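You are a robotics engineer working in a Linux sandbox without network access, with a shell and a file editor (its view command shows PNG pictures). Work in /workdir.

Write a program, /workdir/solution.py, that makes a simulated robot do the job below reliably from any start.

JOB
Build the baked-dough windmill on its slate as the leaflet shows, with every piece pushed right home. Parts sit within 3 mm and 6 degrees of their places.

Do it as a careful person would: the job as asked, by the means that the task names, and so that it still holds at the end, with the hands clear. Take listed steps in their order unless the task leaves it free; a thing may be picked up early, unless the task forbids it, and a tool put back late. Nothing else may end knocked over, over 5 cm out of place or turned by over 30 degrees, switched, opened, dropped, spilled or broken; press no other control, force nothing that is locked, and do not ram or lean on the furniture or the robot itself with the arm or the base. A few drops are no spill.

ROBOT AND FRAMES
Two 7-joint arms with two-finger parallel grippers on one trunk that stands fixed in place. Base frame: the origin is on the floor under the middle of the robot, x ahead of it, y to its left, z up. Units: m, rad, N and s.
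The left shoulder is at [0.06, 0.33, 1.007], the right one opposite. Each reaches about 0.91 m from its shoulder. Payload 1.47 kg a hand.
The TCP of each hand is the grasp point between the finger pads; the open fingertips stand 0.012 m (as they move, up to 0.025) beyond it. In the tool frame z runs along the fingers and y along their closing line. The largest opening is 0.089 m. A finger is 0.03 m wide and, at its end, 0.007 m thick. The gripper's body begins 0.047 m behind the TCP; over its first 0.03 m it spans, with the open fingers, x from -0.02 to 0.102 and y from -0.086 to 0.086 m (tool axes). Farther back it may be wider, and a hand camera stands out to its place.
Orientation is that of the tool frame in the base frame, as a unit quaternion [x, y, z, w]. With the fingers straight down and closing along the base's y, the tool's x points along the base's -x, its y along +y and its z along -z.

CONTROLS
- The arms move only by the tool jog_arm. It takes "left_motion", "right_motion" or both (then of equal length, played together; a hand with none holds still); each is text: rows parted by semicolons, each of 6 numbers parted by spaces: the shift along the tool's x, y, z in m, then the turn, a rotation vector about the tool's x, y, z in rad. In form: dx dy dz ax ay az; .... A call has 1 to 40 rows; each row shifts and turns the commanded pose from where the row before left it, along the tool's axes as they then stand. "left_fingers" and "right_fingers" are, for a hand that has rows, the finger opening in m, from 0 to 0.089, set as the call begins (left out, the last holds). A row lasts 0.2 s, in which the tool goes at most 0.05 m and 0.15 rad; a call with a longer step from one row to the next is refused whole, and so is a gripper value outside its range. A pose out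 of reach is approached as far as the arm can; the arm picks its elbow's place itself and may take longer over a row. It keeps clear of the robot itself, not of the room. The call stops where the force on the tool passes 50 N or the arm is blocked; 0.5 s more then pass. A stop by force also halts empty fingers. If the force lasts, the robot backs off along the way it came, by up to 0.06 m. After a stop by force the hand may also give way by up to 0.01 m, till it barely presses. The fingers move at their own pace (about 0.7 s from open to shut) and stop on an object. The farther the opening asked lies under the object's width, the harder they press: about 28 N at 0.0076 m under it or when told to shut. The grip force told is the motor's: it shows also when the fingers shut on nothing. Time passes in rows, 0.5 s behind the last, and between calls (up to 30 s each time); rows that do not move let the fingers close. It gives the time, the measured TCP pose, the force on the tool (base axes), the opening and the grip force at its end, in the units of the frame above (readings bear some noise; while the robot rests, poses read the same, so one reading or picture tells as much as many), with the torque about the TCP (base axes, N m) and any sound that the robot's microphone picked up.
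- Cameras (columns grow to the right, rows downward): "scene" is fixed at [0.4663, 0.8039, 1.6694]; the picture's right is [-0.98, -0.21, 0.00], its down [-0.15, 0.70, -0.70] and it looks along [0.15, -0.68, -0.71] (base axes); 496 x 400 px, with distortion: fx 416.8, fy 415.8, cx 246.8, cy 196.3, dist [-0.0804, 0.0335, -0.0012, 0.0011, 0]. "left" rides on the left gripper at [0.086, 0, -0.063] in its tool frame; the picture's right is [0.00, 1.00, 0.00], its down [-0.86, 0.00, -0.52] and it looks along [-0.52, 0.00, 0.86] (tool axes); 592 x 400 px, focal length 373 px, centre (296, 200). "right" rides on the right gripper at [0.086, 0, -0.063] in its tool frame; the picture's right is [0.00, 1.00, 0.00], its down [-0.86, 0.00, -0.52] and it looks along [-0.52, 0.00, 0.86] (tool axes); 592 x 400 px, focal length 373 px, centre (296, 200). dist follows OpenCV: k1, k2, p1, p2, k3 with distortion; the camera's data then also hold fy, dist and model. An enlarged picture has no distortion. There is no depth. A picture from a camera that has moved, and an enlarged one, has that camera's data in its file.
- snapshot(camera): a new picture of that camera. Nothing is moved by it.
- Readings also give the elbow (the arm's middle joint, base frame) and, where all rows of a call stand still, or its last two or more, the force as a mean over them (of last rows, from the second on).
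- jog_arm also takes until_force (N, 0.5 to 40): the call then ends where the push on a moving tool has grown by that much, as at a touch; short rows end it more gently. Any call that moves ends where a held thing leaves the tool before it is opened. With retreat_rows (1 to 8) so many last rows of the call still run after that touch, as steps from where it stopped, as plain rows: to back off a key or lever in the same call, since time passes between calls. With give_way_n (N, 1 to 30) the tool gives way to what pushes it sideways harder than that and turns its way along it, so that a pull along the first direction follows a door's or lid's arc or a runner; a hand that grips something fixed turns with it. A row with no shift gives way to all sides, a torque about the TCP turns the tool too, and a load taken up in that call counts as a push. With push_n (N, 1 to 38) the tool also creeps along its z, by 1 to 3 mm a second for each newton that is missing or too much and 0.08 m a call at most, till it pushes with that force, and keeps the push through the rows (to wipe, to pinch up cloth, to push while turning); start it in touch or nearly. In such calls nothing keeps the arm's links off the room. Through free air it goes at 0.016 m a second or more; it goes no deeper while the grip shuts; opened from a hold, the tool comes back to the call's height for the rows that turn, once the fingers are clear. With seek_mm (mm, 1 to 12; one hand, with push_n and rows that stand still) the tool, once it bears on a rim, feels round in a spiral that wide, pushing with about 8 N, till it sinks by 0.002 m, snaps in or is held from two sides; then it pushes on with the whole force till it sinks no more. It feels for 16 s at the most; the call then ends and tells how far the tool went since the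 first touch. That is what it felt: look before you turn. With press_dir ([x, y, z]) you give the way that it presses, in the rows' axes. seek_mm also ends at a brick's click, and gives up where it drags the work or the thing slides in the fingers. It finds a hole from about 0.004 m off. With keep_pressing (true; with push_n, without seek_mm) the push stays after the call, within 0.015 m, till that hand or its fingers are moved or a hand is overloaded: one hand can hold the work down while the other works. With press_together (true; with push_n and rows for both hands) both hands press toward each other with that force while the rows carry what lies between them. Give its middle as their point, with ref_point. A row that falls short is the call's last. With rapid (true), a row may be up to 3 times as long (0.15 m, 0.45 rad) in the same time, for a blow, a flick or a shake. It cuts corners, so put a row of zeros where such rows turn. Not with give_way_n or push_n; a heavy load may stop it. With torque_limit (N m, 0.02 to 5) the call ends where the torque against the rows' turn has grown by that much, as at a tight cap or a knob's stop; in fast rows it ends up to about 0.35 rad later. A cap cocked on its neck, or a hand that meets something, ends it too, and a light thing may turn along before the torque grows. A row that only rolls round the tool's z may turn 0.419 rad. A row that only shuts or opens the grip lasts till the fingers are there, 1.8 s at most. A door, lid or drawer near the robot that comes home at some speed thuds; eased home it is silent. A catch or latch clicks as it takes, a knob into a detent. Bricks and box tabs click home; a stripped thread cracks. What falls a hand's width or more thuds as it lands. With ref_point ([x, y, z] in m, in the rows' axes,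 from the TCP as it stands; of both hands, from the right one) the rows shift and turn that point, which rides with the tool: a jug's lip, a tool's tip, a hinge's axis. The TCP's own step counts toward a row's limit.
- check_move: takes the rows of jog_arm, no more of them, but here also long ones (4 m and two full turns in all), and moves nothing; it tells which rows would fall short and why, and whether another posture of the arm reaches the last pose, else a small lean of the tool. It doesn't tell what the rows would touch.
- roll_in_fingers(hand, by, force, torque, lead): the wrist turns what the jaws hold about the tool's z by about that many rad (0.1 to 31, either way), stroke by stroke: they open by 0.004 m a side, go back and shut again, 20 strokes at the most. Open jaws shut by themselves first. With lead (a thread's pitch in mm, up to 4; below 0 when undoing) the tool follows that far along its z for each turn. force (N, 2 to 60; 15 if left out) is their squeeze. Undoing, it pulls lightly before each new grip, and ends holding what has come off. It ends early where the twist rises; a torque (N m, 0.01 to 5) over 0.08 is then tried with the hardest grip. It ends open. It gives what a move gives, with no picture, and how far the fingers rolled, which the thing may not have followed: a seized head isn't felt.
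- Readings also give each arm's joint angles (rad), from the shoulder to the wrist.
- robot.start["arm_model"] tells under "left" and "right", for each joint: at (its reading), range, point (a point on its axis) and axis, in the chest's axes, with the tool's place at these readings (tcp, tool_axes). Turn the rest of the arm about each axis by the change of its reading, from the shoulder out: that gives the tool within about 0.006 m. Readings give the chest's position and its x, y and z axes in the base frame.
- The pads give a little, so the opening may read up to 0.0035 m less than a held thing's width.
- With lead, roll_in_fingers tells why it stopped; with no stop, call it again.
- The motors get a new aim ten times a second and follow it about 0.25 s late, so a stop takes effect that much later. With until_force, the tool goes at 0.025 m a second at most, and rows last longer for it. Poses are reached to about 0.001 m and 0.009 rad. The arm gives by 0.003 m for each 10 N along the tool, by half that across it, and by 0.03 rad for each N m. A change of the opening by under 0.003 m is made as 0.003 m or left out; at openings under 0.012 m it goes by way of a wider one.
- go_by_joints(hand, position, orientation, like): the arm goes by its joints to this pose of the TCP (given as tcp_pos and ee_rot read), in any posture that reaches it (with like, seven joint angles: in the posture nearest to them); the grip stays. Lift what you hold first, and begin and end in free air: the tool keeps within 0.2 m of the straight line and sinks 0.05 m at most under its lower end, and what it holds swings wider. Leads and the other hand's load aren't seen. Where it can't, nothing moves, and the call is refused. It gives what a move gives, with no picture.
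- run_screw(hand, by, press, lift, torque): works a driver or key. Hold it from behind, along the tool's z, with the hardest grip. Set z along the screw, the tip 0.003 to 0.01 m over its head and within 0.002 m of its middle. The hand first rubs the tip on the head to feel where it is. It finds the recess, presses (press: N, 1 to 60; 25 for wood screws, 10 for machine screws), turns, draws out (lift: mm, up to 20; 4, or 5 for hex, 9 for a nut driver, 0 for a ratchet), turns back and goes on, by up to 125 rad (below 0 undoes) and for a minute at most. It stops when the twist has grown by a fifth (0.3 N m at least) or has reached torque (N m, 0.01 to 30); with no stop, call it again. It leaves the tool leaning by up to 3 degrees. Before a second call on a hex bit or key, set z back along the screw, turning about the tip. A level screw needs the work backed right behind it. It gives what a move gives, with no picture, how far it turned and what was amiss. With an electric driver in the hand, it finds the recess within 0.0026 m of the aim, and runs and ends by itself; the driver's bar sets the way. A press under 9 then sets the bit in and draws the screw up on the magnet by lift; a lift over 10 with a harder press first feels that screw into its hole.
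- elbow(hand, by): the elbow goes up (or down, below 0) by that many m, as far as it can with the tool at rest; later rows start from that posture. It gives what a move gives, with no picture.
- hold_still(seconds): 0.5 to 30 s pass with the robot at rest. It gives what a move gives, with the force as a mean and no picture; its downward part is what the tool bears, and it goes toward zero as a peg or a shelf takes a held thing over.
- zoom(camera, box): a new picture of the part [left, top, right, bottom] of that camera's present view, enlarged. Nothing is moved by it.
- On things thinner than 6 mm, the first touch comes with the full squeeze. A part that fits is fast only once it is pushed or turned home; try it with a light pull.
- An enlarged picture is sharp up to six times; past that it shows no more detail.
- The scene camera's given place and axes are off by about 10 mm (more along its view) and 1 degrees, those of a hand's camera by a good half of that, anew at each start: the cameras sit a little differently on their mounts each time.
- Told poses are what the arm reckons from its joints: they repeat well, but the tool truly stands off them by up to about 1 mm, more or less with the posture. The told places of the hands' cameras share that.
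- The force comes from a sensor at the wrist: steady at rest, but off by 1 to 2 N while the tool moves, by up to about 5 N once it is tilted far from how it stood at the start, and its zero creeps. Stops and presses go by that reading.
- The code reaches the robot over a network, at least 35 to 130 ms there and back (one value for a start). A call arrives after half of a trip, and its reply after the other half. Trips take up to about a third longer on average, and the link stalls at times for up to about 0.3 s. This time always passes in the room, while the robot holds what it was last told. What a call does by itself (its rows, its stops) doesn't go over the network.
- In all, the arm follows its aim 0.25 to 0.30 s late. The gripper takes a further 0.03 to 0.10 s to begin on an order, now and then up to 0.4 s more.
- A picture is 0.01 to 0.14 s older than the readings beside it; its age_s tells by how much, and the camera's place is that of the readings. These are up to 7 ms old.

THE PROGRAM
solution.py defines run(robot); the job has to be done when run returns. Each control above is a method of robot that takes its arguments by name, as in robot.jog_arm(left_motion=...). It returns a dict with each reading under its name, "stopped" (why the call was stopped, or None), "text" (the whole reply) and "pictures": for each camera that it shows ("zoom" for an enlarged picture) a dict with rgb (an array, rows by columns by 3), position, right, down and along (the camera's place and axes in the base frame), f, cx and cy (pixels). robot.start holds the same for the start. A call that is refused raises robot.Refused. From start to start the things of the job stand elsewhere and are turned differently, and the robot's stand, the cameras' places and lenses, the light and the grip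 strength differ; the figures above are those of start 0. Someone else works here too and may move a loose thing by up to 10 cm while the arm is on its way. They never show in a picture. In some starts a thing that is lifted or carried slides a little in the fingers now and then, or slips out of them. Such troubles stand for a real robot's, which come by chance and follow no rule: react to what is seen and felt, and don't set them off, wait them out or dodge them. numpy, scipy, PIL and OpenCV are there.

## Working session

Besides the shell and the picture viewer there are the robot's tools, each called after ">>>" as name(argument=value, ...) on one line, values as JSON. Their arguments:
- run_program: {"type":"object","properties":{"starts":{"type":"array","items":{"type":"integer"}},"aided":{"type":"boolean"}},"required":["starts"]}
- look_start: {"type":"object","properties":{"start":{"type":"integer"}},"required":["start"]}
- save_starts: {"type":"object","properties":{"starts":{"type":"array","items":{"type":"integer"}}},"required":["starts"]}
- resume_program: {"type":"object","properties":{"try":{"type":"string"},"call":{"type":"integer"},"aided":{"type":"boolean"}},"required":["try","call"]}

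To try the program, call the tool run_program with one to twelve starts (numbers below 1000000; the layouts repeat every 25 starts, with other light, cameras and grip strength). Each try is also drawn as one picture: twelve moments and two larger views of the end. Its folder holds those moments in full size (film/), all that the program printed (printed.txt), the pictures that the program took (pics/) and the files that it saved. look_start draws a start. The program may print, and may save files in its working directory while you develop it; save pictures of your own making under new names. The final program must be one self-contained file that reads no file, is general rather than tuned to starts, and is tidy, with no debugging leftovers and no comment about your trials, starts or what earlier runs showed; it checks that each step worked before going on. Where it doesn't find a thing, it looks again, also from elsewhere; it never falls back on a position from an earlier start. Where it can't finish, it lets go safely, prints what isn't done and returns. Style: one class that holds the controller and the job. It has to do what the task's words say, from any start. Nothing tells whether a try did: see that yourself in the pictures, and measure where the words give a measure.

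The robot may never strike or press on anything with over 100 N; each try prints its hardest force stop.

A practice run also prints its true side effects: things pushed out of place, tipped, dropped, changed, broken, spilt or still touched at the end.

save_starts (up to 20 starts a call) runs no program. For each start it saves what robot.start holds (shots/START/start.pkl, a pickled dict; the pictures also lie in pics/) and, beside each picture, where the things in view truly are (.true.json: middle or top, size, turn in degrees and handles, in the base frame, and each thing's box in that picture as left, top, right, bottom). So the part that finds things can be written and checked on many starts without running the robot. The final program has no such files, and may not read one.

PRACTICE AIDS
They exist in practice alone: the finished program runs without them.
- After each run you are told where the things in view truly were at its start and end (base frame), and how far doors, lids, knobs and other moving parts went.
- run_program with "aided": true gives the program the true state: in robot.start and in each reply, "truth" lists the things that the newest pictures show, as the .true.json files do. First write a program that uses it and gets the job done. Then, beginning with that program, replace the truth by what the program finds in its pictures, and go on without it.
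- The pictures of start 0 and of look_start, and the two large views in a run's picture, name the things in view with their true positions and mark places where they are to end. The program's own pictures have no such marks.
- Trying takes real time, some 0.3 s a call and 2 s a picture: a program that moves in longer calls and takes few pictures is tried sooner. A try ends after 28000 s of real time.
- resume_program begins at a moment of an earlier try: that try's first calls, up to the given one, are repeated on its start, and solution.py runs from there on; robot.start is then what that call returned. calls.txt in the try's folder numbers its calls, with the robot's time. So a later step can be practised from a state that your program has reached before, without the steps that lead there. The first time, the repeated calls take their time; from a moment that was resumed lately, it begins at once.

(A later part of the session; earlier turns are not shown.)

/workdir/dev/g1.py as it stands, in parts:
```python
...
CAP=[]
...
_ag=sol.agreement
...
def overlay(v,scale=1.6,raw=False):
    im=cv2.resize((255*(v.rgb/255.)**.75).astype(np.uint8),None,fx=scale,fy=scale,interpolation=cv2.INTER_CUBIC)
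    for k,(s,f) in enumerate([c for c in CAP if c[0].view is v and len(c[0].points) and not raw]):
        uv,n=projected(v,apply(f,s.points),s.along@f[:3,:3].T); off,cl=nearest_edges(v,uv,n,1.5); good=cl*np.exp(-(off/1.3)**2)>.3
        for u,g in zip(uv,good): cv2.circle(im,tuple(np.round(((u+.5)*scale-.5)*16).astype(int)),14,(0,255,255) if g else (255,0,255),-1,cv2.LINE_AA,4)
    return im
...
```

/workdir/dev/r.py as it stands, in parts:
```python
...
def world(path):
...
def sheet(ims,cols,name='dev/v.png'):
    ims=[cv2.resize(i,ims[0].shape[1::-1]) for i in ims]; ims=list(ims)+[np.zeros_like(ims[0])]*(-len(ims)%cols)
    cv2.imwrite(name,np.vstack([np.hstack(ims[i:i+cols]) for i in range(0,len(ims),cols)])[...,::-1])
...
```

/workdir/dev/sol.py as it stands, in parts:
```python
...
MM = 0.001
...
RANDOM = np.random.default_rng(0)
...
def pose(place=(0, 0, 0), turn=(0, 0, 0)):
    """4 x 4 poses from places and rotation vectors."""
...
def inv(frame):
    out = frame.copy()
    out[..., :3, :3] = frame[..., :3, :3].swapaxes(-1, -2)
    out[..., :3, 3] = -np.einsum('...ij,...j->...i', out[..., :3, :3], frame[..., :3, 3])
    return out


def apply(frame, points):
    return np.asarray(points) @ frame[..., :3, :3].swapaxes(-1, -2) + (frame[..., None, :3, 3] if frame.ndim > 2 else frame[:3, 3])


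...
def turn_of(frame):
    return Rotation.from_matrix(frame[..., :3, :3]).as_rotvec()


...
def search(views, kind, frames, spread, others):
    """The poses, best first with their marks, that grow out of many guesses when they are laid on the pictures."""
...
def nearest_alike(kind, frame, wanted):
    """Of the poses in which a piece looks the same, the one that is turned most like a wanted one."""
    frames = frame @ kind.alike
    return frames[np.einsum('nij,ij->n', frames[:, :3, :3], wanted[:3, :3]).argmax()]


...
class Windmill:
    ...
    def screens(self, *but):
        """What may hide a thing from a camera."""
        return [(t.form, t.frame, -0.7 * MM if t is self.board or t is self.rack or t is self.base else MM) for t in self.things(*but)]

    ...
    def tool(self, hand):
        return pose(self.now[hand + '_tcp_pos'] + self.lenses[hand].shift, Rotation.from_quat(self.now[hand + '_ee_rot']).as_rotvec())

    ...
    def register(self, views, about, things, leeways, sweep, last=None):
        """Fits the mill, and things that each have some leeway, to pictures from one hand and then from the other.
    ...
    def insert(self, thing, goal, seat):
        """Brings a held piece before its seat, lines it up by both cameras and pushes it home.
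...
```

```bash
cd /workdir; for d in runs/029_*; do echo $d $(grep END $d/log.txt | cut -c14-) $(grep GAUGE $d/log.txt | tail -1 | cut -c14-170); done; grep -E "leant|REFUSED|Traceback" runs/029_*/log.txt | head -5; awk '/MOUNT axle/{p=1} p' runs/029_start212/log.txt | grep -vE "reg[0-9]|free |hunt" | cut -c1-200
```

```text
runs/029_start200 END 20 real 3495 GAUGE [ 1.3 -0.5] gal 1.1,-0.5 lar 1.7,-0.5 med 2.1,-0.2 sma 0.9,-0.1 roo 1.5,-0.2 fin 1.4,-0.4 axl 1.5,-0.7 dar 1.5,-0.6 lig 1.5,-0.7 hub 1.5,-0.2 [2.0s]
runs/029_start201 END 20 real 2795 GAUGE [ 0.8 -0.6] gal 0.0,-0.3 lar 1.1,-0.8 med 1.4,-1.3 sma 0.5,-0.6 roo 0.8,-0.2 fin 1.3,-0.3 axl 0.8,-0.3 dar 0.8,-1.1 lig 0.8,-0.8 hub 0.8,-0.8 [1.7s]
runs/029_start203 END 20 real 3142 GAUGE [ 1.2 -0.6] gal 1.5,0.1 lar 1.9,-0.3 med 2.2,0.0 sma 1.2,-0.4 roo 1.4,-0.2 fin 1.4,-0.3 axl 1.4,-0.7 dar 1.4,-1.0 lig 1.4,-0.9 hub 1.4,-0.8 [1.9s]
runs/029_start204 END 20 real 2994 GAUGE [ 0.9 -0.1] gal 1.2,-0.6 lar 1.1,-0.2 med 2.2,-1.4 sma 0.9,-0.5 roo 1.5,-1.2 fin 1.6,-0.3 axl 1.5,0.1 dar 1.5,0.1 lig 1.5,0.1 hub 1.5,0.5 [2.0s]
runs/029_start205 END 20 real 2615 GAUGE [ 0.8 -0.2] gal 0.4,0.7 lar 0.8,0.2 med 1.7,-0.4 sma 0.7,0.2 roo 0.9,0.1 fin 0.9,0.1 axl 0.9,-0.1 dar 0.9,-0.2 lig 0.9,-0.6 hub 0.9,-0.4 [1.9s]
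runs/029_start207 END 20 real 3041 GAUGE [-0.5 0.4] gal 0.4,0.3 lar 1.0,0.3 med 0.8,-0.2 sma 0.1,-0.3 roo -0.4,0.2 fin -0.3,-0.1 axl -0.4,0.3 dar -0.4,0.3 lig -0.4,0.8 hub -0.4,0.7 [1.8s]
runs/029_start208 END 20 real 3078 GAUGE [-0.5 0.4] gal 0.7,1.1 lar 1.2,0.7 med 1.5,0.1 sma 0.4,0.7 roo -0.4,1.7 fin -0.1,1.2 axl -0.4,-0.2 dar -0.4,0.9 lig -0.4,0.0 hub -0.4,-1.4 [1.9s]
runs/029_start210 END 20 real 3403 GAUGE [0.4 0.6] gal 0.6,-0.3 lar 1.7,-0.7 med 1.2,-0.1 sma 0.6,0.3 roo 0.6,0.4 fin 0.8,0.7 axl 0.6,0.7 dar 0.6,0.4 lig 0.6,0.4 hub 0.6,0.7 [1.8s]
runs/029_start212 END 20 real 3490 GAUGE [ 5.7 -3.4] gal 10.6,0.6 lar 6.1,-5.9 med 7.6,-4.4 sma -3.9,5.8 roo 6.6,-3.9 fin 4.9,-5.6 axl 6.6,-3.9 dar 6.6,1.2 lig 6.6,-3.9 hub 6.6,-3.9 [2.1s]
runs/029_start217 END 20 real 3844 GAUGE [ 1.1 -0.5] gal 0.5,0.2 lar 0.5,-0.4 med 0.7,-1.1 sma 0.8,-0.8 roo 1.3,-0.7 fin 1.2,-0.7 axl 1.3,-0.7 dar 1.3,-0.7 lig 1.3,-0.4 hub 1.3,0.2 [1.9s]
 472  1203s  ==== MOUNT axle real 1863
 472  1203s   route axle left final 3.72 w 18 z src [-0.32, -0.8, -0.5] dst [0.87, 0.0, -0.5] [0.7s]
 477  1228s     spot axle 0.73 moved [0.6 0.1]  [0.0s]
 482  1237s   picked None o 0.0173 F 8.3 [0.4s]
 485  1254s    watch ['left', 'right'] [-0.   0.9 -0.4] [0.5s]
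 487  1254s    short [-0.1 -1.3 61.6] [-0.3  0.5 -0.7] [7.1 8.  6.8] home [745.7 -29.5 944.6] [1.1s]
 490  1257s    short [-0.   0.3 48.1] [-0.1 -0.1  0.2] [7.3 7.9 6.8] home [745.6 -29.4 944.5] [0.3s]
 492  1260s     felt [-0.5, 0.4, -0.8] [685.  -28.9 968.5]
 494  1264s     felt [-0.5, 0.0, -0.8] [696.  -29.4 968. ]
 496  1264s     short [ 0.2  0.1 37. ] [ 0.1  0.  -0.2] [7.5 7.9 7. ] home [745.5 -29.5 944.3] [0.2s]
 498  1268s     felt [-0.5, 0.3, -1.1] [698.4 -28.5 968. ]
 500  1268s     short [-0.2  0.1 34.6] [ 0.1  0.  -0.2] [7.5 8.  7.1] home [745.5 -29.1 944.3] [0.2s]
 502  1271s     felt [-0.6, 0.1, -1.2] [706.2 -28.9 968.4]
 504  1275s     felt [-0.6, 0.3, -1.0] [715.1 -29.4 968.6]
 506  1278s     felt [-0.6, 0.3, -0.7] [721.8 -28.7 968.1]
 508  1282s     felt [-0.5, 0.1, -0.6] [729.7 -29.3 968.1]
 510  1282s     short [-0.2  0.3  3.4] [ 0.1  0.3 -0. ] [7.7 8.2 7.1] home [745.9 -29.7 944.2] [0.3s]
 511  1284s    slide_in True
 511  1284s    let go axle [-0.6, 0.3, -0.7] None [752.5 -30.1 944.6]
 517  1288s    VERIFIED axle  local [ -0.2  -9.3 169.6]
 523  1311s    GAUGE [ 1.  -0.3]  gal 0.6,-0.4 lar 1.4,-1.1 med 0.9,-0.8 sma 0.5,-0.2 roo 0.9,-0.4 fin 1.2,-0.3 axl 0.9,-0.3 [1.4s]
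 528  1333s     spot roof 0.82 moved [0.5 0. ]  [0.0s]
 532  1340s    PLUMB hold right 56 0.8 [0.5, 0.0, -0.87] o 0.054 F 5.7 [-0.3, -0.1, 0.5]
 533  1342s    let go None [0.1, 0.0, 0.7] None None
 535  1346s   PLUMB False [1.8s]
 540  1366s    GAUGE [-0.6  0.1]  gal 0.5,-0.5 lar 1.3,-1.2 med 0.9,-0.9 sma 0.3,-0.2 roo -0.7,0.1 fin -0.3,0.2 axl -0.7,0.2 [1.4s]
 540  1366s   PLUMB True [1.4s]
 540  1366s  ==== MOUNT dark sail real 2191
 540  1366s   route dark sail left final 3.61 w 32 z src [0.36, -0.34, -0.87] dst [0.87, 0.35, -0.35] [0.6s]
 544  1385s     spot dark sail 0.65 moved [1.7 1.1]  [0.0s]
 549  1395s   picked None o 0.0302 F 7.6 [0.4s]
 550  1398s     STOP stopped in row 10 (left hand): the held thing left the tool; the commanded pose is now the measured one [795.  226.3 962.5] F [0.0, -0.4, -0.4] M [0.02, -0.03, 0.0]
 550  1398s     TEXT ['heard: thud']
 550  1398s    !! travel the dark sail slipped out
 550  1398s   !! insert the dark sail slipped out
 550  1398s   seek dark sail
 556  1415s   route dark sail left final 3.86 w 32 z src [0.17, -0.47, -0.87] dst [0.87, 0.43, -0.25] [0.1s]
 558  1424s     spot dark sail 0.66 moved [0.3 0.6]  [0.0s]
 563  1433s   picked None o 0.0302 F 7.7 [0.1s]
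 564  1438s     STOP stopped in row 15 (left hand): the held thing left the tool; the commanded pose is now the measured one [714.5 203.  961.8] F [0.0, 0.2, 0.4] M [-0.03, -0.01, 0.01]
 564  1438s    !! travel the dark sail slipped out
 564  1438s   !! insert the dark sail slipped out
 564  1438s   seek dark sail
 571  1456s   route dark sail left final 2.33 w 32 z src [-0.0, 0.0, -1.0] dst [1.0, 0.0, -0.0] [0.4s]
 573  1464s     spot dark sail 0.72 moved [0.4 0.1]  [0.0s]
 578  1474s   picked None o 0.031 F 7.0 [0.1s]
 580  1487s    watch ['left', 'right'] [-0.4  0.6 -0.7] [0.4s]
 582  1487s    short [ 0.   1.2 61. ] [-1.9 -0.2  3.6] [7.2 4.9 8.4] home [743.7 -27.8 943.4] [2.5s]
 585  1491s    short [ 0.2  0.4 47.9] [-0.1 -0.3  0.3] [7.3 4.8 8.4] home [743.5 -28.2 943.6] [0.3s]
 587  1494s     felt [-0.6, 0.2, -0.7] [669.4 -29.1 943.3]
 589  1498s     felt [-0.9, -0.1, -0.8] [679.3 -29.1 943.4]
 591  1498s     short [ 0.4  0.2 38.2] [-0.2 -0.2 -0.4] [7.2 4.8 8.3] home [743.6 -28.1 943.6] [0.3s]
 593  1502s     felt [-0.6, 0.1, -0.9] [683.4 -28.4 943.7]
 595  1502s     short [-0.3  0.6 34.3] [ 0.3 -0.2 -0.1] [7.1 4.8 8.2] home [743.8 -28.3 943.6] [0.4s]
 597  1506s     felt [-0.8, 0.0, -1.0] [691.2 -28.8 943.3]
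 599  1509s     felt [-0.5, 0.3, -0.9] [698.2 -28.8 944.2]
 601  1512s     felt [-0.5, 0.1, -0.4] [706.8 -28.7 943.6]
 603  1516s     felt [-0.5, 0.3, -0.8] [715.  -28.6 943.9]
 605  1516s     short [ 0.  -0.4  2.5] [-0.3 -0.1  0.1] [7.  4.8 7.4] home [743.6 -28.1 943.8] [0.3s]
 606  1518s    slide_in True
 606  1518s    let go dark sail [-0.4, 0.0, -0.8] None [739.  -27.9 944. ]
 612  1521s    VERIFIED dark sail  local [ -0.5 -20.7 169.8]
 618  1549s    GAUGE [-0.3  0.2]  gal 0.5,-0.5 lar 1.3,-1.2 med 1.1,-0.4 sma 0.2,-0.2 roo -0.2,0.1 fin 0.1,0.3 axl -0.2,0.2 dar -0.2,0.4 [1.8s]
 618  1549s   PLUMB True [1.8s]
 618  1549s  ==== MOUNT light sail real 2565
 618  1549s   route light sail right final 4.39 w 32 z src [0.32, -0.39, -0.86] dst [0.87, -0.35, -0.35] [0.9s]
 623  1571s     spot light sail 0.76 moved [0.5 0.3]  [0.0s]
 628  1580s   picked None o 0.0302 F 7.5 [0.3s]
 632  1608s    watch ['right', 'left'] [-0.1 -0.  -1. ] [0.7s]
 634  1608s    short [-4.  -2.3 50.2] [-9.   2.1 -3.5] [6.5 3.5 7.9] home [739.  -30.3 945.6] [3.8s]
 637  1614s    short [ 0.6 -1.  38.2] [-0.3  0.2  0. ] [6.3 3.4 7.9] home [739.6 -30.  945.5] [0.4s]
 640  1616s    short [ 0.9  0.5 38.3] [ 0.4 -0.3 -0.4] [6.3 3.6 8. ] home [739.4 -29.9 945.3] [0.4s]
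 642  1619s     felt [-0.1, -0.1, 0.5] [666.1 -29.1 946.1]
 644  1623s     felt [-0.1, -0.3, 0.3] [677.5 -29.7 947.1]
 646  1623s     short [ 0.4 -0.9 26.9] [ 0.  -0.2 -0.1] [5.8 3.7 7.5] home [739.7 -29.5 945.4] [0.4s]
 648  1626s     felt [0.1, -0.1, 0.3] [678.8 -29.8 947.1]
 650  1626s     short [ 0.  -1.1 25.8] [ 0.5 -0.7 -0.1] [5.3 3.7 7.5] home [740.  -29.3 945.9] [0.4s]
 652  1630s     felt [-0.5, -0.3, 0.3] [687.9 -29.8 947.5]
 654  1634s     felt [-1.2, -0.4, 0.5] [693.8 -29.1 947. ]
 656  1634s     short NONE
 656  1634s    slide_in False
 659  1639s    short [-2.  -0.3 30.5] [ 2.8 -0.8  0.4] [3.9 4.  5.4] home [726.3 -29.9 949.7] [3.3s]
 662  1644s    short [-0.9 -0.4 38.1] [0.1 0.1 0.7] [4.  3.6 3.8] home [726.2 -29.2 950.6] [2.7s]
 665  1648s    short [-0.6 -0.3 37.4] [ 0.1 -0.4  0.2] [3.9 3.8 3.7] home [725.7 -29.2 951.6] [0.4s]
 668  1649s    short [-0.3 -0.3 37.9] [ 0.2 -0.1  0.6] [3.9 3.9 3.7] home [725.4 -28.6 952. ] [0.4s]
 670  1653s     felt [0.2, -0.2, 0.4] [655.1 -26.9 952. ]
 672  1656s     felt [-0.1, -0.3, 0.3] [665.2 -26.  951.6]
 674  1656s     short [-0.3 -0.3 27.6] [-0.3 -0.1  0.7] [4.  4.1 5.9] home [725.4 -28.5 952.2] [0.4s]
 676  1660s     felt [0.0, -0.3, 0.0] [668.3 -26.1 952.2]
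 678  1660s     short [-0.2 -0.3 24.6] [ 0.4 -0.1  0.6] [3.9 4.1 6.5] home [725.6 -28.2 952.5] [0.4s]
 680  1664s     felt [0.0, -0.2, 0.0] [675.9 -26.5 952.6]
 682  1667s     felt [-0.1, -0.3, 0.3] [682.6 -26.5 952.1]
 684  1671s     felt [0.0, -0.3, 0.1] [689.4 -27.2 952.4]
 686  1671s     short [ 1.7  1.4 14.6] [-0.3 -0.3  0.3] [4.1 4.1 4.8] home [736.7 -30.8 950.9] [1.7s]
 687  1675s    slide_in True
 687  1675s    let go light sail [-1.0, -0.4, 0.3] None [725.9 -27.6 952.3]
 701  1714s    !! verify the light sail does not sit right
 701  1714s   !! insert the light sail does not sit right
 701  1714s   seek light sail
 708  1736s   route light sail left final 2.65 w 32 z src [1.0, -0.01, 0.02] dst [1.0, 0.0, -0.0] [0.3s]
 712  1756s     spot light sail 0.6 moved [1.6 1.2]  [0.0s]
 717  1766s   picked None o 0.031 F 7.4 [0.3s]
 719  1772s    watch ['left', 'right'] [-0.   0.8 -0.6] [0.6s]
 721  1772s    short [ 2.8 -2.7 63.5] [ 0.4 -0.2 -0.1] [3.1 5.2 7.3] home [747.9 -28.2 943.1] [0.9s]
 724  1775s    short [-1.   0.  37.6] [ 0.7  0.6 -0. ] [4.8 6.3 8.6] home [747.7 -27.6 944.4] [1.2s]
 727  1778s    short [-0.  -0.3 37.6] [ 0.3 -0.1 -0.1] [4.9 6.3 8.7] home [747.6 -27.4 944.3] [0.3s]
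 729  1781s     felt [-0.9, 0.1, -1.2] [679.9 -26.2 943.4]
 731  1784s     felt [-0.9, 0.1, -0.8] [691.1 -26.9 944.1]
 733  1784s     short [ 0.8 -0.3 27.5] [-0.1 -0.1 -0.1] [4.1 5.6 8.7] home [748.1 -27.4 944.2] [0.3s]
 735  1788s     felt [-0.8, 0.1, -0.9] [693.6 -26.2 944.3]
 737  1788s     short [ 0.7  0.4 25.4] [0.6 0.2 0.3] [3.7 5.7 8.5] home [748.6 -27.3 944.3] [0.3s]
 739  1792s     felt [-0.4, 0.1, -0.6] [701.2 -27.4 944.3]
 741  1795s     felt [-0.9, 0.1, -0.8] [709.3 -26.8 944.7]
 743  1799s     felt [-0.7, 0.1, -0.2] [716.  -27.4 944.1]
 745  1799s     short [ 0.5 -0.1  1.8] [ 0.7  0.5 -0. ] [3.5 5.1 7.2] home [747.4 -27.7 943.7] [1.4s]
 746  1802s    slide_in True
 746  1802s    let go light sail [-1.0, -0.6, 0.3] None [742.7 -26.8 944.5]
 752  1805s    VERIFIED light sail  local [ -0.6 -30.2 170. ]
 760  1843s    !! gauge the tower does not show well
 760  1843s   !! plumb the tower does not show well
 765  1862s    GAUGE [ 1.7 -0.9]  gal 6.9,0.3 lar 6.2,-6.3 med 3.7,-1.2 sma -3.8,5.8 roo 1.3,-1.3 fin 1.3,-1.3 axl 1.3,-1.3 dar 1.3,0.3 lig 1.3,-0.8 [1.7s]
 765  1862s   PLUMB True [1.7s]
 765  1862s  ==== MOUNT hub cap real 3255
 765  1862s   route hub cap left final 3.35 w 26 z src [-0.01, 0.26, -0.97] dst [0.97, 0.13, -0.22] [4.9s]
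 769  1888s     spot hub cap 0.72 moved [0.4 1.2]  [0.0s]
 774  1897s   picked None o 0.0256 F 4.8 [0.3s]
 777  1920s    watch ['left', 'right'] [ 0.2  1.  -0.1] [0.6s]
 780  1920s    short [ 6.2  0.8 50.3] [-1.   1.4  0.6] [4.7 5.6 5.9] home [727.  -26.5 943.7] [1.4s]
 784  1924s    short [ 0.   0.4 28.4] [ 0.1  0.3 -0.2] [4.4 5.5 6.7] home [727.5 -26.4 943.8] [0.4s]
 786  1927s     felt [-0.6, -0.1, -0.9] [678.5 -22.3 940.2]
 788  1931s     felt [-0.3, -0.1, -1.0] [689.  -24.1 941. ]
 791  1931s     short [ 1.1  0.3 18. ] [ 0.2  0.1 -0.9] [4.2 5.  6.3] home [728.3 -25.8 944.4] [0.4s]
 793  1935s     felt [-0.5, 0.1, -0.8] [691.2 -23.1 940. ]
 796  1935s     short [ 1.  -0.2 16. ] [ 0.1  0.2 -0.3] [4.4 5.1 6.7] home [728.5 -24.9 943.8] [0.4s]
 798  1939s     felt [-0.8, 0.0, -0.5] [698.3 -24.4 939.9]
 800  1942s     felt [-0.5, -0.3, -1.0] [704.4 -24.  941.2]
 803  1942s     short [-0.4  0.   1.9] [-0.3  0.2 -4.7] [4.2 4.4 4.6] home [727.7 -26.5 944.4] [1.7s]
 804  1946s    slide_in True
 804  1946s    let go hub cap [-1.3, -0.6, -0.8] None [733.5 -26.1 943.9]
 810  1949s    VERIFIED hub cap  local [  1.1 -38.7 170.5]
 816  1980s    GAUGE [ 5.7 -3.4]  gal 10.6,0.6 lar 6.1,-5.9 med 7.6,-4.4 sma -3.9,5.8 roo 6.6,-3.9 fin 4.9,-5.6 axl 6.6,-3.9 dar 6.6,1.2 lig 6.6,-3.9 hub 6.6,-3.9 [2.1s]
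 816  1980s   PLUMB True [2.1s]
 818  1994s  END 20 real 3490
```

```bash
cd /workdir && awk '$1>=618 && $1<=660' runs/029_start212/log.txt | grep -E "reg[0-9]|free |STOP" | cut -c1-230 | head -24; python - <<'E'
import sys; sys.path.insert(0,'dev')
from g1 import *
ims=[]
for p in ('s0634_reg','s0640_reg','s0656_reg'):
    w,V,s=world(f'runs/029_start212/{p}.pkl'); th=[w.all[i] for i in s['i']]; CAP.clear(); about,lee,*more=s['args']
    w.register(V,about,th,lee,*more); ims+=[overlay(v,1.0) for v in V]
sheet(ims,2)
E
```

```text
 618  1549s     reg2/8 mill 0.61 [ 0.4 -0.8  0. ][-0.1 -0.1 -0. ] | gallery deck 0.87 [0.  0.  0.5][0.1 0.1 0.2]  | large storey 0.77 [ 0.  -0.   0.2][0.5 0.1 0.4]  | medium storey 0.55 [0.2 0.5 0.7][-1.2  0.5  0.4]  | small store
 625  1576s     free  [ 822.7 -373.5  783.2] F [0.2, 0.0, 0.5] M [0.05, 0.07, -0.02]
 634  1608s     reg2/8 mill 0.60 [ 0.5 -0.1  0.1][-0.1 -0.4  0.4] | light sail 0.31 [-0.7  1.6  0.5][-0.4  1.1  2. ]  | axle 0.78 [ 0.6 -1.3  1. ][-0.1  0.2  0.2] 
 634  1608s     reg2/28 mill 0.60 [ 0.5 -0.1  0.1][-0.1 -0.4  0.5] | light sail 0.31 [-0.6  1.4  0.5][-0.5  1.   2. ]  | axle 0.75 [ 0.6 -1.4  0.6][-0.1  0.   0.3] 
 634  1608s     reg2/8 mill 0.60 [ 0.5 -0.   0.1][-0.1 -0.4  0.4] | light sail 0.30 [1.3 2.3 2.2][-0.5  0.1  1.9]  | axle 0.77 [ 0.6 -1.3  0.6][-0.1  0.2  0.3] 
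 634  1608s     reg2/28 mill 0.59 [0.4 0.2 0. ][-0.1 -0.4  0.2] | light sail 0.30 [1.5 2.2 2. ][-0.4 -0.   1.9]  | axle 0.75 [ 0.6 -2.2  0.4][0.1 0.  0.2] 
 634  1608s     reg2/8 mill 0.65 [0.6 0.2 0.1][-0.1 -0.4  0.2] | light sail 0.35 [ 1.   1.3 -3.1][-0.1 -0.5 -0.2]  | axle 0.79 [0.1 0.1 0.3][-0.3  0.1  0.3] 
 634  1608s     reg2/28 mill 0.62 [ 1.  -0.3  0.2][-0.2 -0.3  0.7] | light sail 0.34 [ 3.2  1.3 -5.3][ 0.1 -0.1 -0.1]  | axle 0.76 [ 0.3 -0.5 -0.1][-0.3  0.1  0.3] 
 637  1614s     reg2/t mill 0.63 [0.7 0.2 0.2][-0.1 -0.4  0.3] | light sail 0.34 [ 1.4  1.4 -3.4][-0.1 -0.5 -0.2]  | axle 0.79 [ 0.2  0.2 -0.1][-0.3  0.1  0.3] 
 640  1616s     reg2/t mill 0.63 [0.3 0.2 0.1][-0.1 -0.4  0.2] | light sail 0.36 [ 1.5  1.4 -3.5][-0.  -0.7 -0.1]  | axle 0.80 [ 0.2  0.2 -0.2][-0.3  0.   0.3] 
 643  1621s     free  [677.4 -29.8 946.3] F [-0.2, -0.2, 0.4] M [0.0, 0.14, -0.04]
 646  1623s      reg2/t mill 0.58 [0.5 0.9 0.2][-0.2 -0.3  0.2] | light sail 0.37 [ 1.4  1.5 -3.7][ 0.  -0.9 -0.2]  | axle 0.75 [ 0.2  0.1 -0.1][-0.3  0.   0.1] 
 647  1625s     free  [678.7 -29.8 946.3] F [-0.2, 0.0, 0.2] M [-0.01, 0.12, -0.07]
 650  1626s      reg2/t mill 0.53 [0.5 1.1 0.6][-0.3 -0.3  0.2] | light sail 0.37 [ 1.6  1.6 -3.9][ 0.  -1.1 -0. ]  | axle 0.75 [ 0.2  0.1 -0.1][-0.3  0.   0.1] 
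 651  1629s     free  [687.7 -29.8 946.8] F [-0.7, -0.2, 0.4] M [0.0, 0.12, -0.06]
 653  1632s     free  [693.5 -29.1 946.2] F [-1.4, -0.5, 0.9] M [0.02, 0.09, -0.05]
 656  1634s      reg2/t mill 0.36 [ 0.9  0.5 -0.8][-0.3 -0.2  0.1] | light sail 0.36 [ 1.8  1.6 -3.7][ 0.1 -1.3  0. ]  | axle 0.26 [ 0.7  0.4 -0.7][-0.3 -0.1  0. ] 
 656  1634s      reg2/8 mill 0.38 [-1.7 -0.9 -1. ][ 0.1  0.1 -0. ] | light sail 0.34 [-2.7  1.1  1. ][ 0.1 -1.1 -0.2]  | axle 0.23 [ 2.  -0.8  1.2][ 1.3 -1.7 -1.6] 
 656  1634s      reg2/28 mill 0.38 [ 0.1 -1.4 -0.8][-0.   0.1  0.3] | light sail 0.33 [-2.5  0.6  3.3][ 0.  -0.9 -0.2]  | axle 0.27 [ 2.5  0.4 -0.4][-0.3 -0.4  1.7] 
 659  1639s     reg2/8 mill 0.38 [-0.1  1.3  3.8][-0.2 -0.1 -0.8] | light sail 0.36 [-1.3  1.3 -1. ][-0.9 -0.7 -1.2]  | axle 0.27 [-1.4  0.   0.2][-0.5  0.  -0.6] 
 659  1639s     reg2/28 mill 0.37 [-0.1  1.3  3.7][-0.2 -0.1 -0.8] | light sail 0.37 [-1.4  1.3 -0.9][-0.9 -0.8 -1.3]  | axle 0.36 [-4.9  0.8 -1.6][-0.5 -0.5  0.5] 
 659  1639s     reg2/8 mill 0.39 [-0.3  1.1  3.9][-0.1 -0.2 -0.7] | light sail 0.37 [0.8 2.  0.1][-0.8 -1.3 -0.5]  | axle 0.33 [ 0.6 -0.4  0.4][-0.4  0.1 -0.4] 
 659  1639s     reg2/28 mill 0.39 [-0.3  0.8  3.7][-0.2 -0.2 -0.5] | light sail 0.40 [0.6 1.9 0.3][-0.7 -1.1 -0.4]  | axle 0.54 [-8.4  0.3 -0.3][-0.5 -0.4  0.5] 
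 659  1639s     reg2/8 mill 0.38 [-3.2  1.1  4.2][-0.2  0.  -0.8] | light sail 0.20 [ 0.9  2.5 -2.9][-0.6  0.2  1.6]  | axle 0.28 [-0.4 -1.6 -0.2][-0.9 -0.   0.2] 
```

View /workdir/dev/v.png

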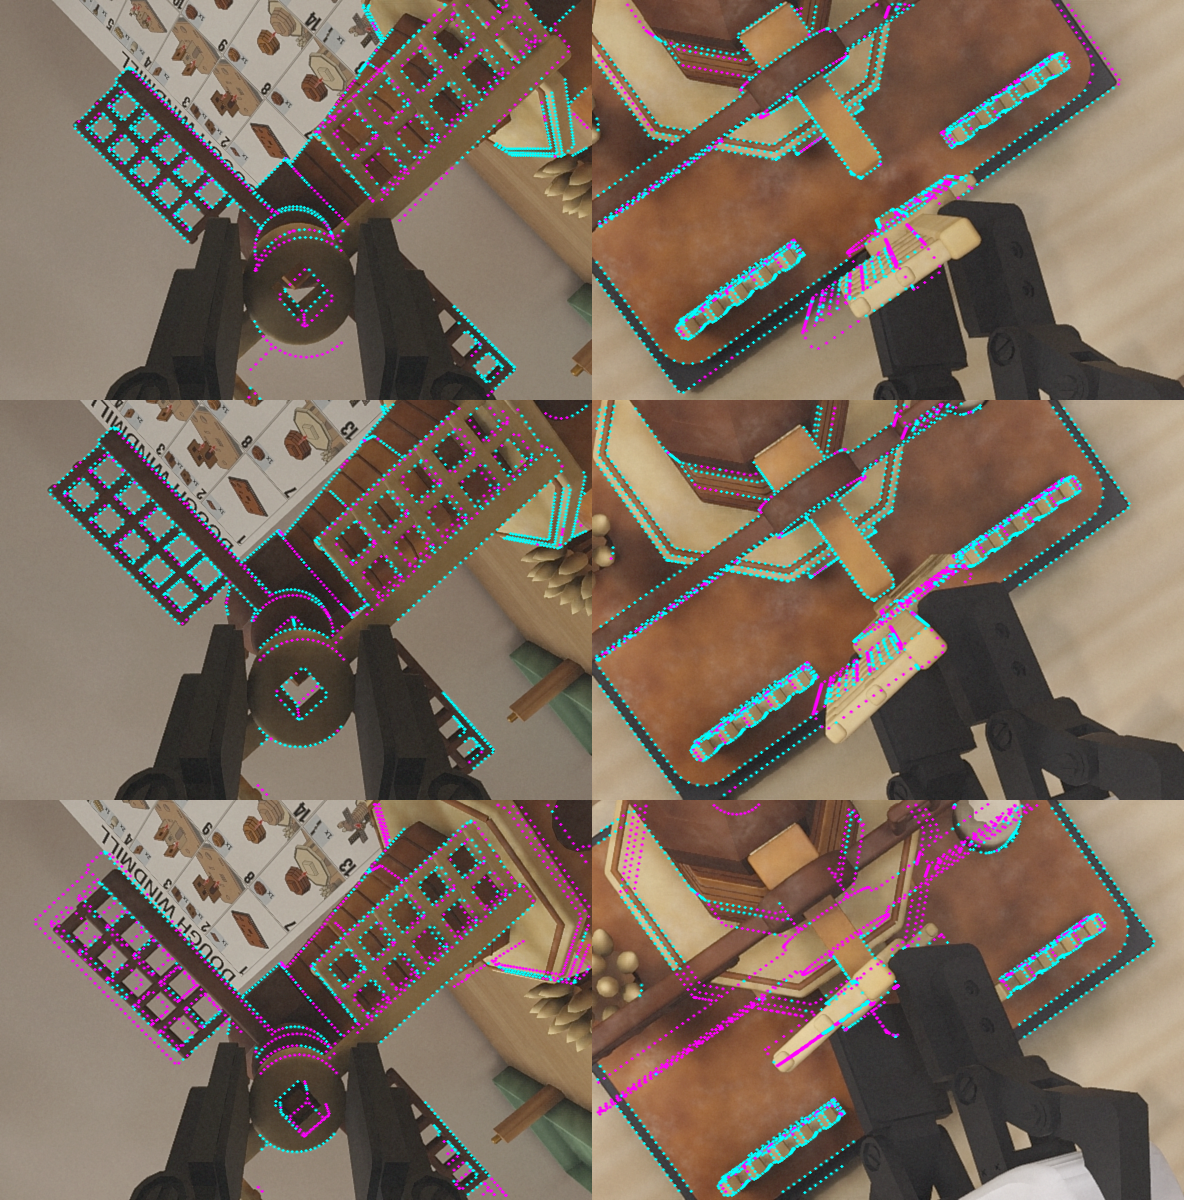

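```bash
cd /workdir && cat src/d_sight.py | sed -n 1,199p
```

```text
# ---------------------------------------------------------------- gripper

CAMERA = framed([0.086, 0, -0.063], Y, [-0.8566, 0, -0.516], [-0.516, 0, 0.8566])


FINGER_EDGES = np.array([[(-14.6, 0, -5), (-14.6, 0, -25)], [(-11, -0.25, -1.2), (11, -0.25, -1.2)],
                         [(15, 2.6, -0.8), (15, 6, -0.8)], [(15.6, 7.2, -4), (15.6, 7.2, -12)]]) * MM


def tip(opening):
    """How far the fingertips stand beyond the TCP."""
    return np.sqrt(0.055 ** 2 - (0.035465 - (0.0887 - opening) / 2) ** 2) - 0.030039


def finger_solids(opening):
    inner, end = opening / 2 / MM, tip(opening) / MM
    solids = []
    for s in (-1, 1):
        for ys, half, front in (((0, 1.7), 15, end - 1.2), ((1.7, 6.5), 15.6, end)):
            outline = [(-half, end - 40), (half, end - 40)] + [(side * (half - 3 + 3 * np.cos(a)), front - 3 + 3 * np.sin(a))
                                                                for side in (-1, 1) for a in np.linspace(0, np.pi / 2, 3)]
            solids.append(slab(outline, 1, [s * (inner + y) for y in ys]))
        solids.append(solid(box(16, (s * inner, s * (inner + 14)), (end - 44, end - 8)), ragged=True))
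    return solids


@lru_cache(maxsize=None)
def fingers(opening):
    return shape(finger_solids(opening))


@lru_cache(maxsize=None)
def gripper(wide, narrow):
    """The room that the whole hand takes up while its fingers go between two openings (mm)."""
    inner, outer, end = narrow / 2, wide / 2, tip(narrow * MM) / MM
    pads = [block(31.2, (s * inner, s * (outer + 6.7)), (end - 40, end - 3)) for s in (-1, 1)]
    pads += [solid(np.vstack([box(across, (s * inner, s * (outer + 6.7)), (z, z)) for across, z in ((31.2, end - 3), (26, end))])) for s in (-1, 1)]
    backs = [block(16, (s * inner, s * (outer + 14)), (end - 46, end - 8)) for s in (-1, 1)]
    links = [solid(np.vstack([box(28, (s * inner, s * (outer + 20)), (end - 42, end - 42)), box(28, (s * 14, s * (53 + 0.75 * outer)), (-60, -46)),
                              box(28, (s * inner, s * (53 + 0.75 * outer)), (-40, -40))])) for s in (-1, 1)]
    body = solid(np.vstack([box(50, 104, (-47, -75)), box(76, 104, (-110, -150))]))
    solids = [*pads, *backs, *links, body, block((-55, -25), 60, (-130, -70)), block((25, 112), 50, (-95, -47)),
              turned([(47, -150), (47, -290)], sides=12)]
    corners = np.vstack([s.corners for s in solids])
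    return SimpleNamespace(solids=solids, holes=[], corners=corners, middle=np.array([0, 0, -0.13]), radius=0.18)


# ---------------------------------------------------------------- pictures

def view_of(picture, hand, place, opening, lenses):
    """The picture of a hand whose TCP is at a place; lenses holds how each camera truly sits and how it shows the dough."""
    tool = framed(place, picture['right'], picture['down'], picture['along']) @ pose(turn=-turn_of(CAMERA))
    image = cv2.GaussianBlur(np.asarray(picture['rgb'], np.float32), (0, 0), 0.8)
    return SimpleNamespace(hand=hand, told=tool @ CAMERA, tool=tool, lenses=lenses, opening=opening, image=image, focal=picture['f'],
                           centre=np.float32([picture['cx'], picture['cy']]) - 0.5, size=np.array(image.shape[1::-1]), maps=None,
                           screens=[(fingers(round(opening, 3)), tool, 2.5 * MM)])


def camera(view):
    return view.told @ view.lenses[view.hand].mount


def pixels(view, points):
    """Where points in the camera's frame appear."""
    return view.centre + view.focal * points[..., :2] / np.maximum(points[..., 2:], 1e-3)


def in_picture(view, spots, border=4):
    return np.all((spots > border) & (spots < view.size - 1 - border), axis=-1)


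def sampled(image, spots):
    flat = spots.reshape(-1, spots.shape[-2], 2).astype(np.float32)
    return cv2.remap(image, flat[..., 0], flat[..., 1], cv2.INTER_LINEAR, borderMode=cv2.BORDER_REPLICATE).reshape(*spots.shape[:-1], -1)


def outline(form, eye, most=2000):
    """The edge samples of a shape that an eye in the shape's frame sees."""
    rays = eye - form.points
    index = np.flatnonzero(form.sharp | ((rays * form.one).sum(axis=1) * (rays * form.other).sum(axis=1) < 0))
    index = index[::len(index) // most + 1]
    return index[~hides(form, form.points[index], eye)]


def unhidden(view, points, others):
    """Which points of the room the picture shows, past the fingers and other things."""
    eye = camera(view)
    seen = in_picture(view, pixels(view, apply(inv(eye), points)))
    rays = unit(points - eye[:3, 3])
    for form, frame, margin in others:
        way = apply(frame, form.middle) - eye[:3, 3]
        near = seen & (way @ way - (rays @ way) ** 2 < (form.radius + abs(margin)) ** 2)
        if near.any():
            back = inv(frame)
            seen[near] = ~hides(form, apply(back, points[near]), apply(back, eye[:3, 3]), margin)
    return seen


def sighting(view, form, frame, others, most=2000):
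    """The edge points of a thing that a picture should show, with their directions."""
    index = outline(form, apply(np.linalg.inv(frame), camera(view)[:3, 3]), most)
    index = index[unhidden(view, apply(frame, form.points[index]), others)]
    return SimpleNamespace(view=view, points=form.points[index], along=form.along[index])


def merged(view, sightings):
    """One sighting in the room's frame from several, each with its thing's pose."""
    return SimpleNamespace(view=view, points=np.vstack([np.zeros((0, 3))] + [apply(frame, seen.points) for seen, frame in sightings]),
                           along=np.vstack([np.zeros((0, 3))] + [seen.along @ frame[:3, :3].T for seen, frame in sightings]))


def finger_sighting(view):
    ends = FINGER_EDGES + [0, view.opening / 2, tip(view.opening)]
    rows = np.array([sample for side in (-1, 1) for a, b in ends * [1, side, 1] for sample in along_edge(a, b, 0.5 * MM)])
    rows = rows[in_picture(view, pixels(view, apply(inv(camera(view)) @ view.tool, rows[:, :3])), 10)]
    return SimpleNamespace(view=view, points=rows[:, :3], along=rows[:, 3:])


def projected(view, points, along):
    """Pixels and unit normals of edge points in the camera's frame."""
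    spots = pixels(view, points)
    ahead = unit(pixels(view, points + 0.1 * MM * along) - spots)
    return spots, np.stack([-ahead[..., 1], ahead[..., 0]], axis=-1)


def nearest_edges(view, spots, normals, reach):
    """How far across each spot the picture has an edge, in pixels, and how clear that edge is (0 to 1)."""
    steps = np.arange(-np.ceil(reach) - 1, np.ceil(reach) + 1.1, 0.5)
    line = spots[:, None] + steps[:, None] * normals[:, None]
    profile = sum(sampled(view.image, line + k * (normals[:, None, ::-1] * [1, -1])) for k in (-1.5, 0, 1.5)) / 3
    slope = length(profile[:, 2:] - profile[:, :-2])
    contrast = slope / (profile[:, 1:-1].mean(axis=2) + 30)
    peaks = (slope[:, 1:-1] >= slope[:, 2:]) & (slope[:, 1:-1] > slope[:, :-2])
    merit = peaks * np.sqrt(np.minimum(contrast[:, 1:-1], 0.3)) * np.exp(-(steps[2:-2] / reach) ** 2)
    row, best = np.arange(len(spots)), merit.argmax(axis=1) + 1
    before, at, after = (slope[row, best + k] for k in (-1, 0, 1))
    between = np.clip(0.25 * (before - after) / np.minimum(before - 2 * at + after, -1e-6), -0.5, 0.5)
    return steps[best + 1] + between, peaks.any(axis=1) / (1 + (0.06 / (contrast[row, best] + 1e-6)) ** 2)


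def best_slide(view, spots, normals, reach):
    """The shift, of up to reach pixels, that lays most of some edge points on edges."""
    some = slice(None, None, len(spots) // 300 + 1)
    layers = np.rint(np.arctan2(-normals[some, 0], normals[some, 1]) * 8 / np.pi).astype(int) % 8
    shifts = spots_within([-reach] * 2, [reach + 1] * 2, max(2, reach // 16)).reshape(-1, 2)
    marks = looked_up(view, evidence(view, shadow_of(view, []), max(2, reach / 10)), layers, *(spots[some].T[:, None] + shifts.T[..., None])).mean(axis=1)
    return shifts[np.argmax(marks - 0.06 * (length(shifts) / reach) ** 2)]


def adjust(sightings, placing, spread, reaches, numbers, expected=0):
    """Fits numbers, within about spread of what is expected, so that placing(numbers) lays each sighting on its picture's edges.

    There is one round for each reach (pixels); with a wide one, each sighting is first slid as a whole.
    """
    for sweep in reaches:
        reach = sweep if sweep < 16 else 6
        frames = placing(numbers)
        trials = [placing(numbers + 1e-6 * one) for one in np.eye(len(spread))]
        rates, errors, weights = [np.zeros((0, len(spread)))], [[]], [[]]
        for i, seen in enumerate(sightings):
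            if len(seen.points):
                spots, normals = projected(seen.view, apply(frames[i], seen.points), seen.along @ frames[i][:3, :3].T)
                slide = best_slide(seen.view, spots, normals, sweep) if sweep > reach else np.zeros(2)
                offsets, clarity = nearest_edges(seen.view, spots + slide, normals, reach)
                moved = pixels(seen.view, apply(np.array([t[i] for t in trials]), seen.points))
                rates.append(((moved - spots) * normals).sum(axis=2).T / 1e-6)
                errors.append(offsets + normals @ slide)
                weights.append(clarity * min(1, 60 / len(spots)) / 0.6 ** 2)
        rates, errors, weights = np.vstack(rates), np.concatenate(errors), np.concatenate(weights)
        step = np.zeros(len(spread))
        for scale in (sweep, *[0.35 * reach] * 4) if sweep > reach else [0.35 * reach] * 4:
            trust = weights / (1 + ((errors - rates @ step) / scale) ** 2)
            firmness = (rates.T * trust) @ rates + np.diag(1 / spread ** 2)
            step = np.linalg.solve(firmness, (rates.T * trust) @ errors - (numbers - expected) / spread ** 2)
        numbers = numbers + step
    return numbers


def agreement(sightings, frames):
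    """How well edges that should show do show (0 to 1), and how many should."""
    marks = [[]]
    for seen, frame in zip(sightings, frames):
        if len(seen.points):
            offsets, clarity = nearest_edges(seen.view, *projected(seen.view, apply(frame, seen.points), seen.along @ frame[:3, :3].T), 1.5)
            marks.append(clarity * np.exp(-(offsets / 1.3) ** 2))
    marks = np.concatenate(marks)
    return marks.sum() / (len(marks) + 5), len(marks)


def refine(views, form, frame, spread, reaches, others=()):
    """The pose near a given one at which a shape fits the pictures best, how well it fits, and the number of its edge points in view."""
    about = apply(frame, form.middle)
    backs = [inv(camera(view)) for view in views]
    seen = [sighting(view, form, frame, [*view.screens, *others], 400) for view in views]
    numbers = adjust(seen, lambda change: [back @ nudged(frame, about, change) for back in backs], np.asarray(spread), reaches, np.zeros(6))
    frame = nudged(frame, about, numbers)
    return frame, *agreement(seen, [back @ frame for back in backs])
```

```bash
cd /workdir && cat > dev/g4.py <<'E'
# per-view marks of the held piece in line_up fits of level inserts
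from g1 import *
import re
for d in sys.argv[1:]:
    name=None; todo=[]; eng=False
    for l in open(d+'/log.txt'):
        if 'MOUNT' in l: name=l.split('MOUNT ')[1].split(' real')[0]
        if ' watch ' in l: first=True; wd=l.split(']')[1]+']'
        if name in('dark sail','light sail','hub cap') and ' short [' in l and first: todo.append((int(l.split()[0]),name,wd)); first=False
    for n,name,wd in todo:
        w,V,s=world(f'{d}/s{n:04d}_reg.pkl'); th=[w.all[i] for i in s['i']]; CAP.clear(); about,lee,*more=s['args']
        f=w.register(V,about,th,lee,8); k=len(V); per=[_ag([a],[b]) for a,b in CAP[k:2*k]]
        print(d[5:],n,name,f'{f.marks[1]:.2f}',' '.join(f'{m:.2f}/{c:.0f}' for m,c in per),wd,flush=True)
E
(python dev/g4.py runs/029_start20[0-5] > /tmp/a.txt &) ; python dev/g4.py runs/029_start20[78] runs/029_start21? runs/028_start159 > /tmp/b.txt; sleep 3; cat /tmp/a.txt /tmp/b.txt | sort -k3,3
```

```text
Traceback (most recent call last):
  File "/workdir/dev/g4.py", line 12, in <module>
    f=w.register(V,about,th,lee,8); k=len(V); per=[_ag([a],[b]) for a,b in CAP[k:2*k]]
                                                   ^^^
NameError: name '_ag' is not defined. Did you mean: 'ag'?
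Traceback (most recent call last):
  File "/workdir/dev/g4.py", line 12, in <module>
    f=w.register(V,about,th,lee,8); k=len(V); per=[_ag([a],[b]) for a,b in CAP[k:2*k]]
                                                   ^^^
NameError: name '_ag' is not defined. Did you mean: 'ag'?
```

```bash
cd /workdir && sed -i 's/^import re/import re,g1; _ag=g1._ag/' dev/g4.py; export OMP_NUM_THREADS=1; (python dev/g4.py runs/029_start20[0-5] > /tmp/a.txt &) ; python dev/g4.py runs/029_start20[78] runs/029_start21? runs/028_start159 > /tmp/b.txt; sleep 3; cat /tmp/a.txt /tmp/b.txt | sort -k3,3
```

```text
029_start200 710 dark sail 0.51 0.59/499 0.43/556  [ 0.1 -0.1 -1. ]
029_start201 541 dark sail 0.47 0.51/440 0.45/807  [-0.4  0.5 -0.8]
029_start203 542 dark sail 0.55 0.59/539 0.48/389  [ 0.1 -0.1 -1. ]
029_start204 538 dark sail 0.47 0.54/530 0.38/475  [ 0.2 -0.1 -1. ]
029_start205 494 dark sail 0.49 0.51/422 0.48/816  [-0.4  0.5 -0.8]
029_start207 572 dark sail 0.52 0.56/465 0.50/866  [-0.4  0.5 -0.8]
029_start208 519 dark sail 0.51 0.51/568 0.51/831  [-0.4  0.5 -0.8]
029_start210 622 dark sail 0.47 0.49/442 0.45/861  [-0.4  0.6 -0.7]
029_start212 582 dark sail 0.35 0.46/452 0.29/800  [-0.4  0.6 -0.7]
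029_start217 723 dark sail 0.47 0.51/653 0.42/641  [-0. -0. -1.]
028_start159 857 hub cap 0.53 0.55/151 0.53/161 0.46/151  [-0.3  0.7 -0.6]
029_start200 809 hub cap 0.46 0.49/153 0.47/167 0.37/153  [-0.4 -0.8 -0.5]
029_start201 651 hub cap 0.53 0.56/151 0.55/159 0.44/151  [-0.3  0.7 -0.6]
029_start203 681 hub cap 0.53 0.57/158 0.47/108 0.49/158  [ 0.2  0.1 -1. ]
029_start204 654 hub cap 0.49 0.57/150 0.44/157 0.44/150  [-0.3  0.7 -0.6]
029_start205 594 hub cap 0.58 0.53/155 0.73/168 0.42/155  [-0.   0.9 -0.4]
029_start207 688 hub cap 0.57 0.60/151 0.56/168 0.50/151  [-0.2  0.8 -0.5]
029_start208 650 hub cap 0.47 0.52/167 0.47/178 0.41/167  [-0.4 -0.8 -0.4]
029_start210 727 hub cap 0.45 0.50/152 0.45/165 0.38/152  [-0.3 -0.8 -0.4]
029_start212 780 hub cap 0.56 0.61/157 0.58/111 0.46/157  [ 0.2  1.  -0.1]
029_start217 840 hub cap 0.52 0.57/144 0.49/185 0.47/144  [-0.4 -0.6 -0.7]
028_start159 648 light sail 0.17 0.20/487 0.14/499  [ 0.  -0.8 -0.7]
028_start159 760 light sail 0.52 0.52/489 0.51/504  [ 0.2 -0.8 -0.6]
029_start200 762 light sail 0.48 0.48/462 0.46/400  [ 0.1 -1.  -0.2]
029_start201 605 light sail 0.48 0.53/465 0.44/749  [-0.3 -0.9 -0.4]
029_start203 630 light sail 0.44 0.40/439 0.47/705  [-0. -0. -1.]
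029_start204 605 light sail 0.45 0.52/546 0.39/771  [-0.3 -0.8 -0.4]
029_start205 544 light sail 0.49 0.52/416 0.47/755  [-0.3 -0.8 -0.4]
029_start207 639 light sail 0.50 0.51/406 0.49/752  [-0.4 -0.7 -0.5]
029_start208 588 light sail 0.46 0.49/412 0.44/657  [-0.3 -0.9 -0.4]
029_start210 677 light sail 0.44 0.44/502 0.43/586  [-0.1 -1.  -0.2]
029_start212 634 light sail 0.31 0.31/526 0.31/651  [-0.1 -0.  -1. ]
029_start212 721 light sail 0.52 0.53/479 0.52/645  [-0.   0.8 -0.6]
029_start217 790 light sail 0.49 0.44/448 0.57/323  [ 0.1 -1.  -0.2]
```

```bash
cd /workdir && cat > dev/g5.py <<'E'
from g1 import *
np.set_printoptions(precision=1,suppress=True,linewidth=200)
ims=[]
for p in sys.argv[1:]:
    w,V,s=world(p); th=[w.all[i] for i in s['i']]; about,lee,*more=s['args']; t=th[0]; held=t.frame; T=w.tool(t.hand)
    def show(tag,f,m): print(tag,m,(apply(f,t.form.middle)-apply(held,t.form.middle))@T[:3,:3]*1000,np.degrees(turn_of(nearest_alike(t.kind,f,held)@inv(held)))@T[:3,:3])
    pivot=T@pose(Z*0.012); best=[]
    for k in range(3):
        mv=RANDOM.normal(size=(20000,6))*[6*MM,1*MM,6*MM,.05,.2,.05]
        fits=search(V,t.kind,pivot@pose(mv[:,:3],mv[:,3:])@inv(pivot)@held,[2*MM]*3+[.05]*3,w.screens(t))
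        for m,f in fits[:3]: show(' search',f,round(m,2)); best.append((m,f))
    for m,f in sorted(best,key=lambda a:-a[0])[:3]:
        t.frame=f; CAP.clear(); r=w.register(V,about,th,lee,8); show('reg',r.frames[0],np.array(r.marks)*10)
        if len(ims)<2*(sys.argv.index(p)): ims+=[overlay(v,1.0) for v in V]
sheet(ims,2)
E
python dev/g5.py runs/029_start212/s0634_reg.pkl runs/029_start212/s0640_reg.pkl runs/028_start159/s0648_reg.pkl
```

```text
 search 0.06 [10.1  5.4  6.9] [-1.8  5.1  4.6]
 search 0.05 [ 4.2 -0.3  4.6] [-0.9  6.5  7.1]
 search 0.04 [ 7.1 -2.7  5.7] [-2.   5.3  6.9]
 search 0.09 [4.7 1.6 1.3] [-1.2  0.6  2.4]
 search 0.07 [-2.7  5.  -3. ] [-1.1  0.  -8.9]
 search 0.07 [4.8 5.2 2.7] [-10.9  -2.7   3.3]
reg [6.4 4.  7.6] [ 1.7 -0.1  1.6] [-1.1  1.   3.1]
reg [6.4 2.9 7.8] [ 0.3  4.  -0. ] [-0.9  0.3 -9.2]
reg [6.4 2.9 7.9] [4.5 3.2 4.9] [-10.1  -2.5   1.4]
 search 0.13 [ 0.6  0.7 -2.6] [-2.9 -4.6 -2.6]
 search 0.06 [10.9  4.9  1. ] [-5.1 -6.4 -0.4]
 search 0.06 [-0.8  5.5 -4.1] [-9.3 -8.8 -0.5]
 search 0.11 [-1.4 -0.3 -3.9] [-2.8 -6.7 -3.7]
 search 0.07 [-1.4  3.6 -4.5] [-7.9 -7.7 -0.4]
 search 0.05 [ 6.7 -1.8  3.1] [-4.2 -1.   3.6]
 search 0.15 [ 0.9  1.3 -3.4] [-3.8 -6.2 -3.5]
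 search 0.07 [ 2.  -1.8 -1.5] [-13.4  -9.5   2.2]
 search 0.07 [-0.7  2.4 -1.8] [-11.   -4.    5.1]
reg [6.4 4.9 7.3] [ 0.4  1.5 -2.3] [-3.8 -6.7 -2.6]
reg [6.4 4.5 8. ] [ 0.2  1.5 -2.2] [-3.4 -5.8 -2.3]
reg [6.2 4.6 7.5] [-0.1  1.4 -2.3] [-3.2 -6.8 -2.2]
 search 0.25 [ 16.6  -0.4 -10.7] [ 0.3 -5.2  7.3]
 search 0.19 [17.6 -0.4 -9.4] [ 7.8 -3.  -1.4]
 search 0.18 [-12.3   1.3 -12.7] [ 7.  -4.8  3. ]
 search 0.23 [ 25.5  -5.4 -10.8] [ 3.5 -4.2  1.2]
 search 0.22 [ 17.5  -4.1 -10.1] [ 0.6 -4.9  9.8]
 search 0.21 [ 13.7  -0.7 -10.3] [ 0.6 -4.6  4.7]
 search 0.19 [ 19.8   1.6 -10.1] [ 3.6 -4.3 -0.7]
 search 0.19 [19.5 -3.2 -9.5] [ 0.7 -4.3  7.5]
 search 0.19 [  5.4  -0.4 -10.5] [ 1.  -3.9  0.7]
reg [6.3 5.1 8.8] [16.4 -0.2 -9.6] [-0.2 -4.7  7.9]
reg [6.2 3.6 8.7] [25.6 -4.6 -9.4] [ 1.4 -3.9  1.7]
reg [6.3 5.1 8.8] [16.4 -0.3 -9.6] [-0.1 -4.7  8.1]
```

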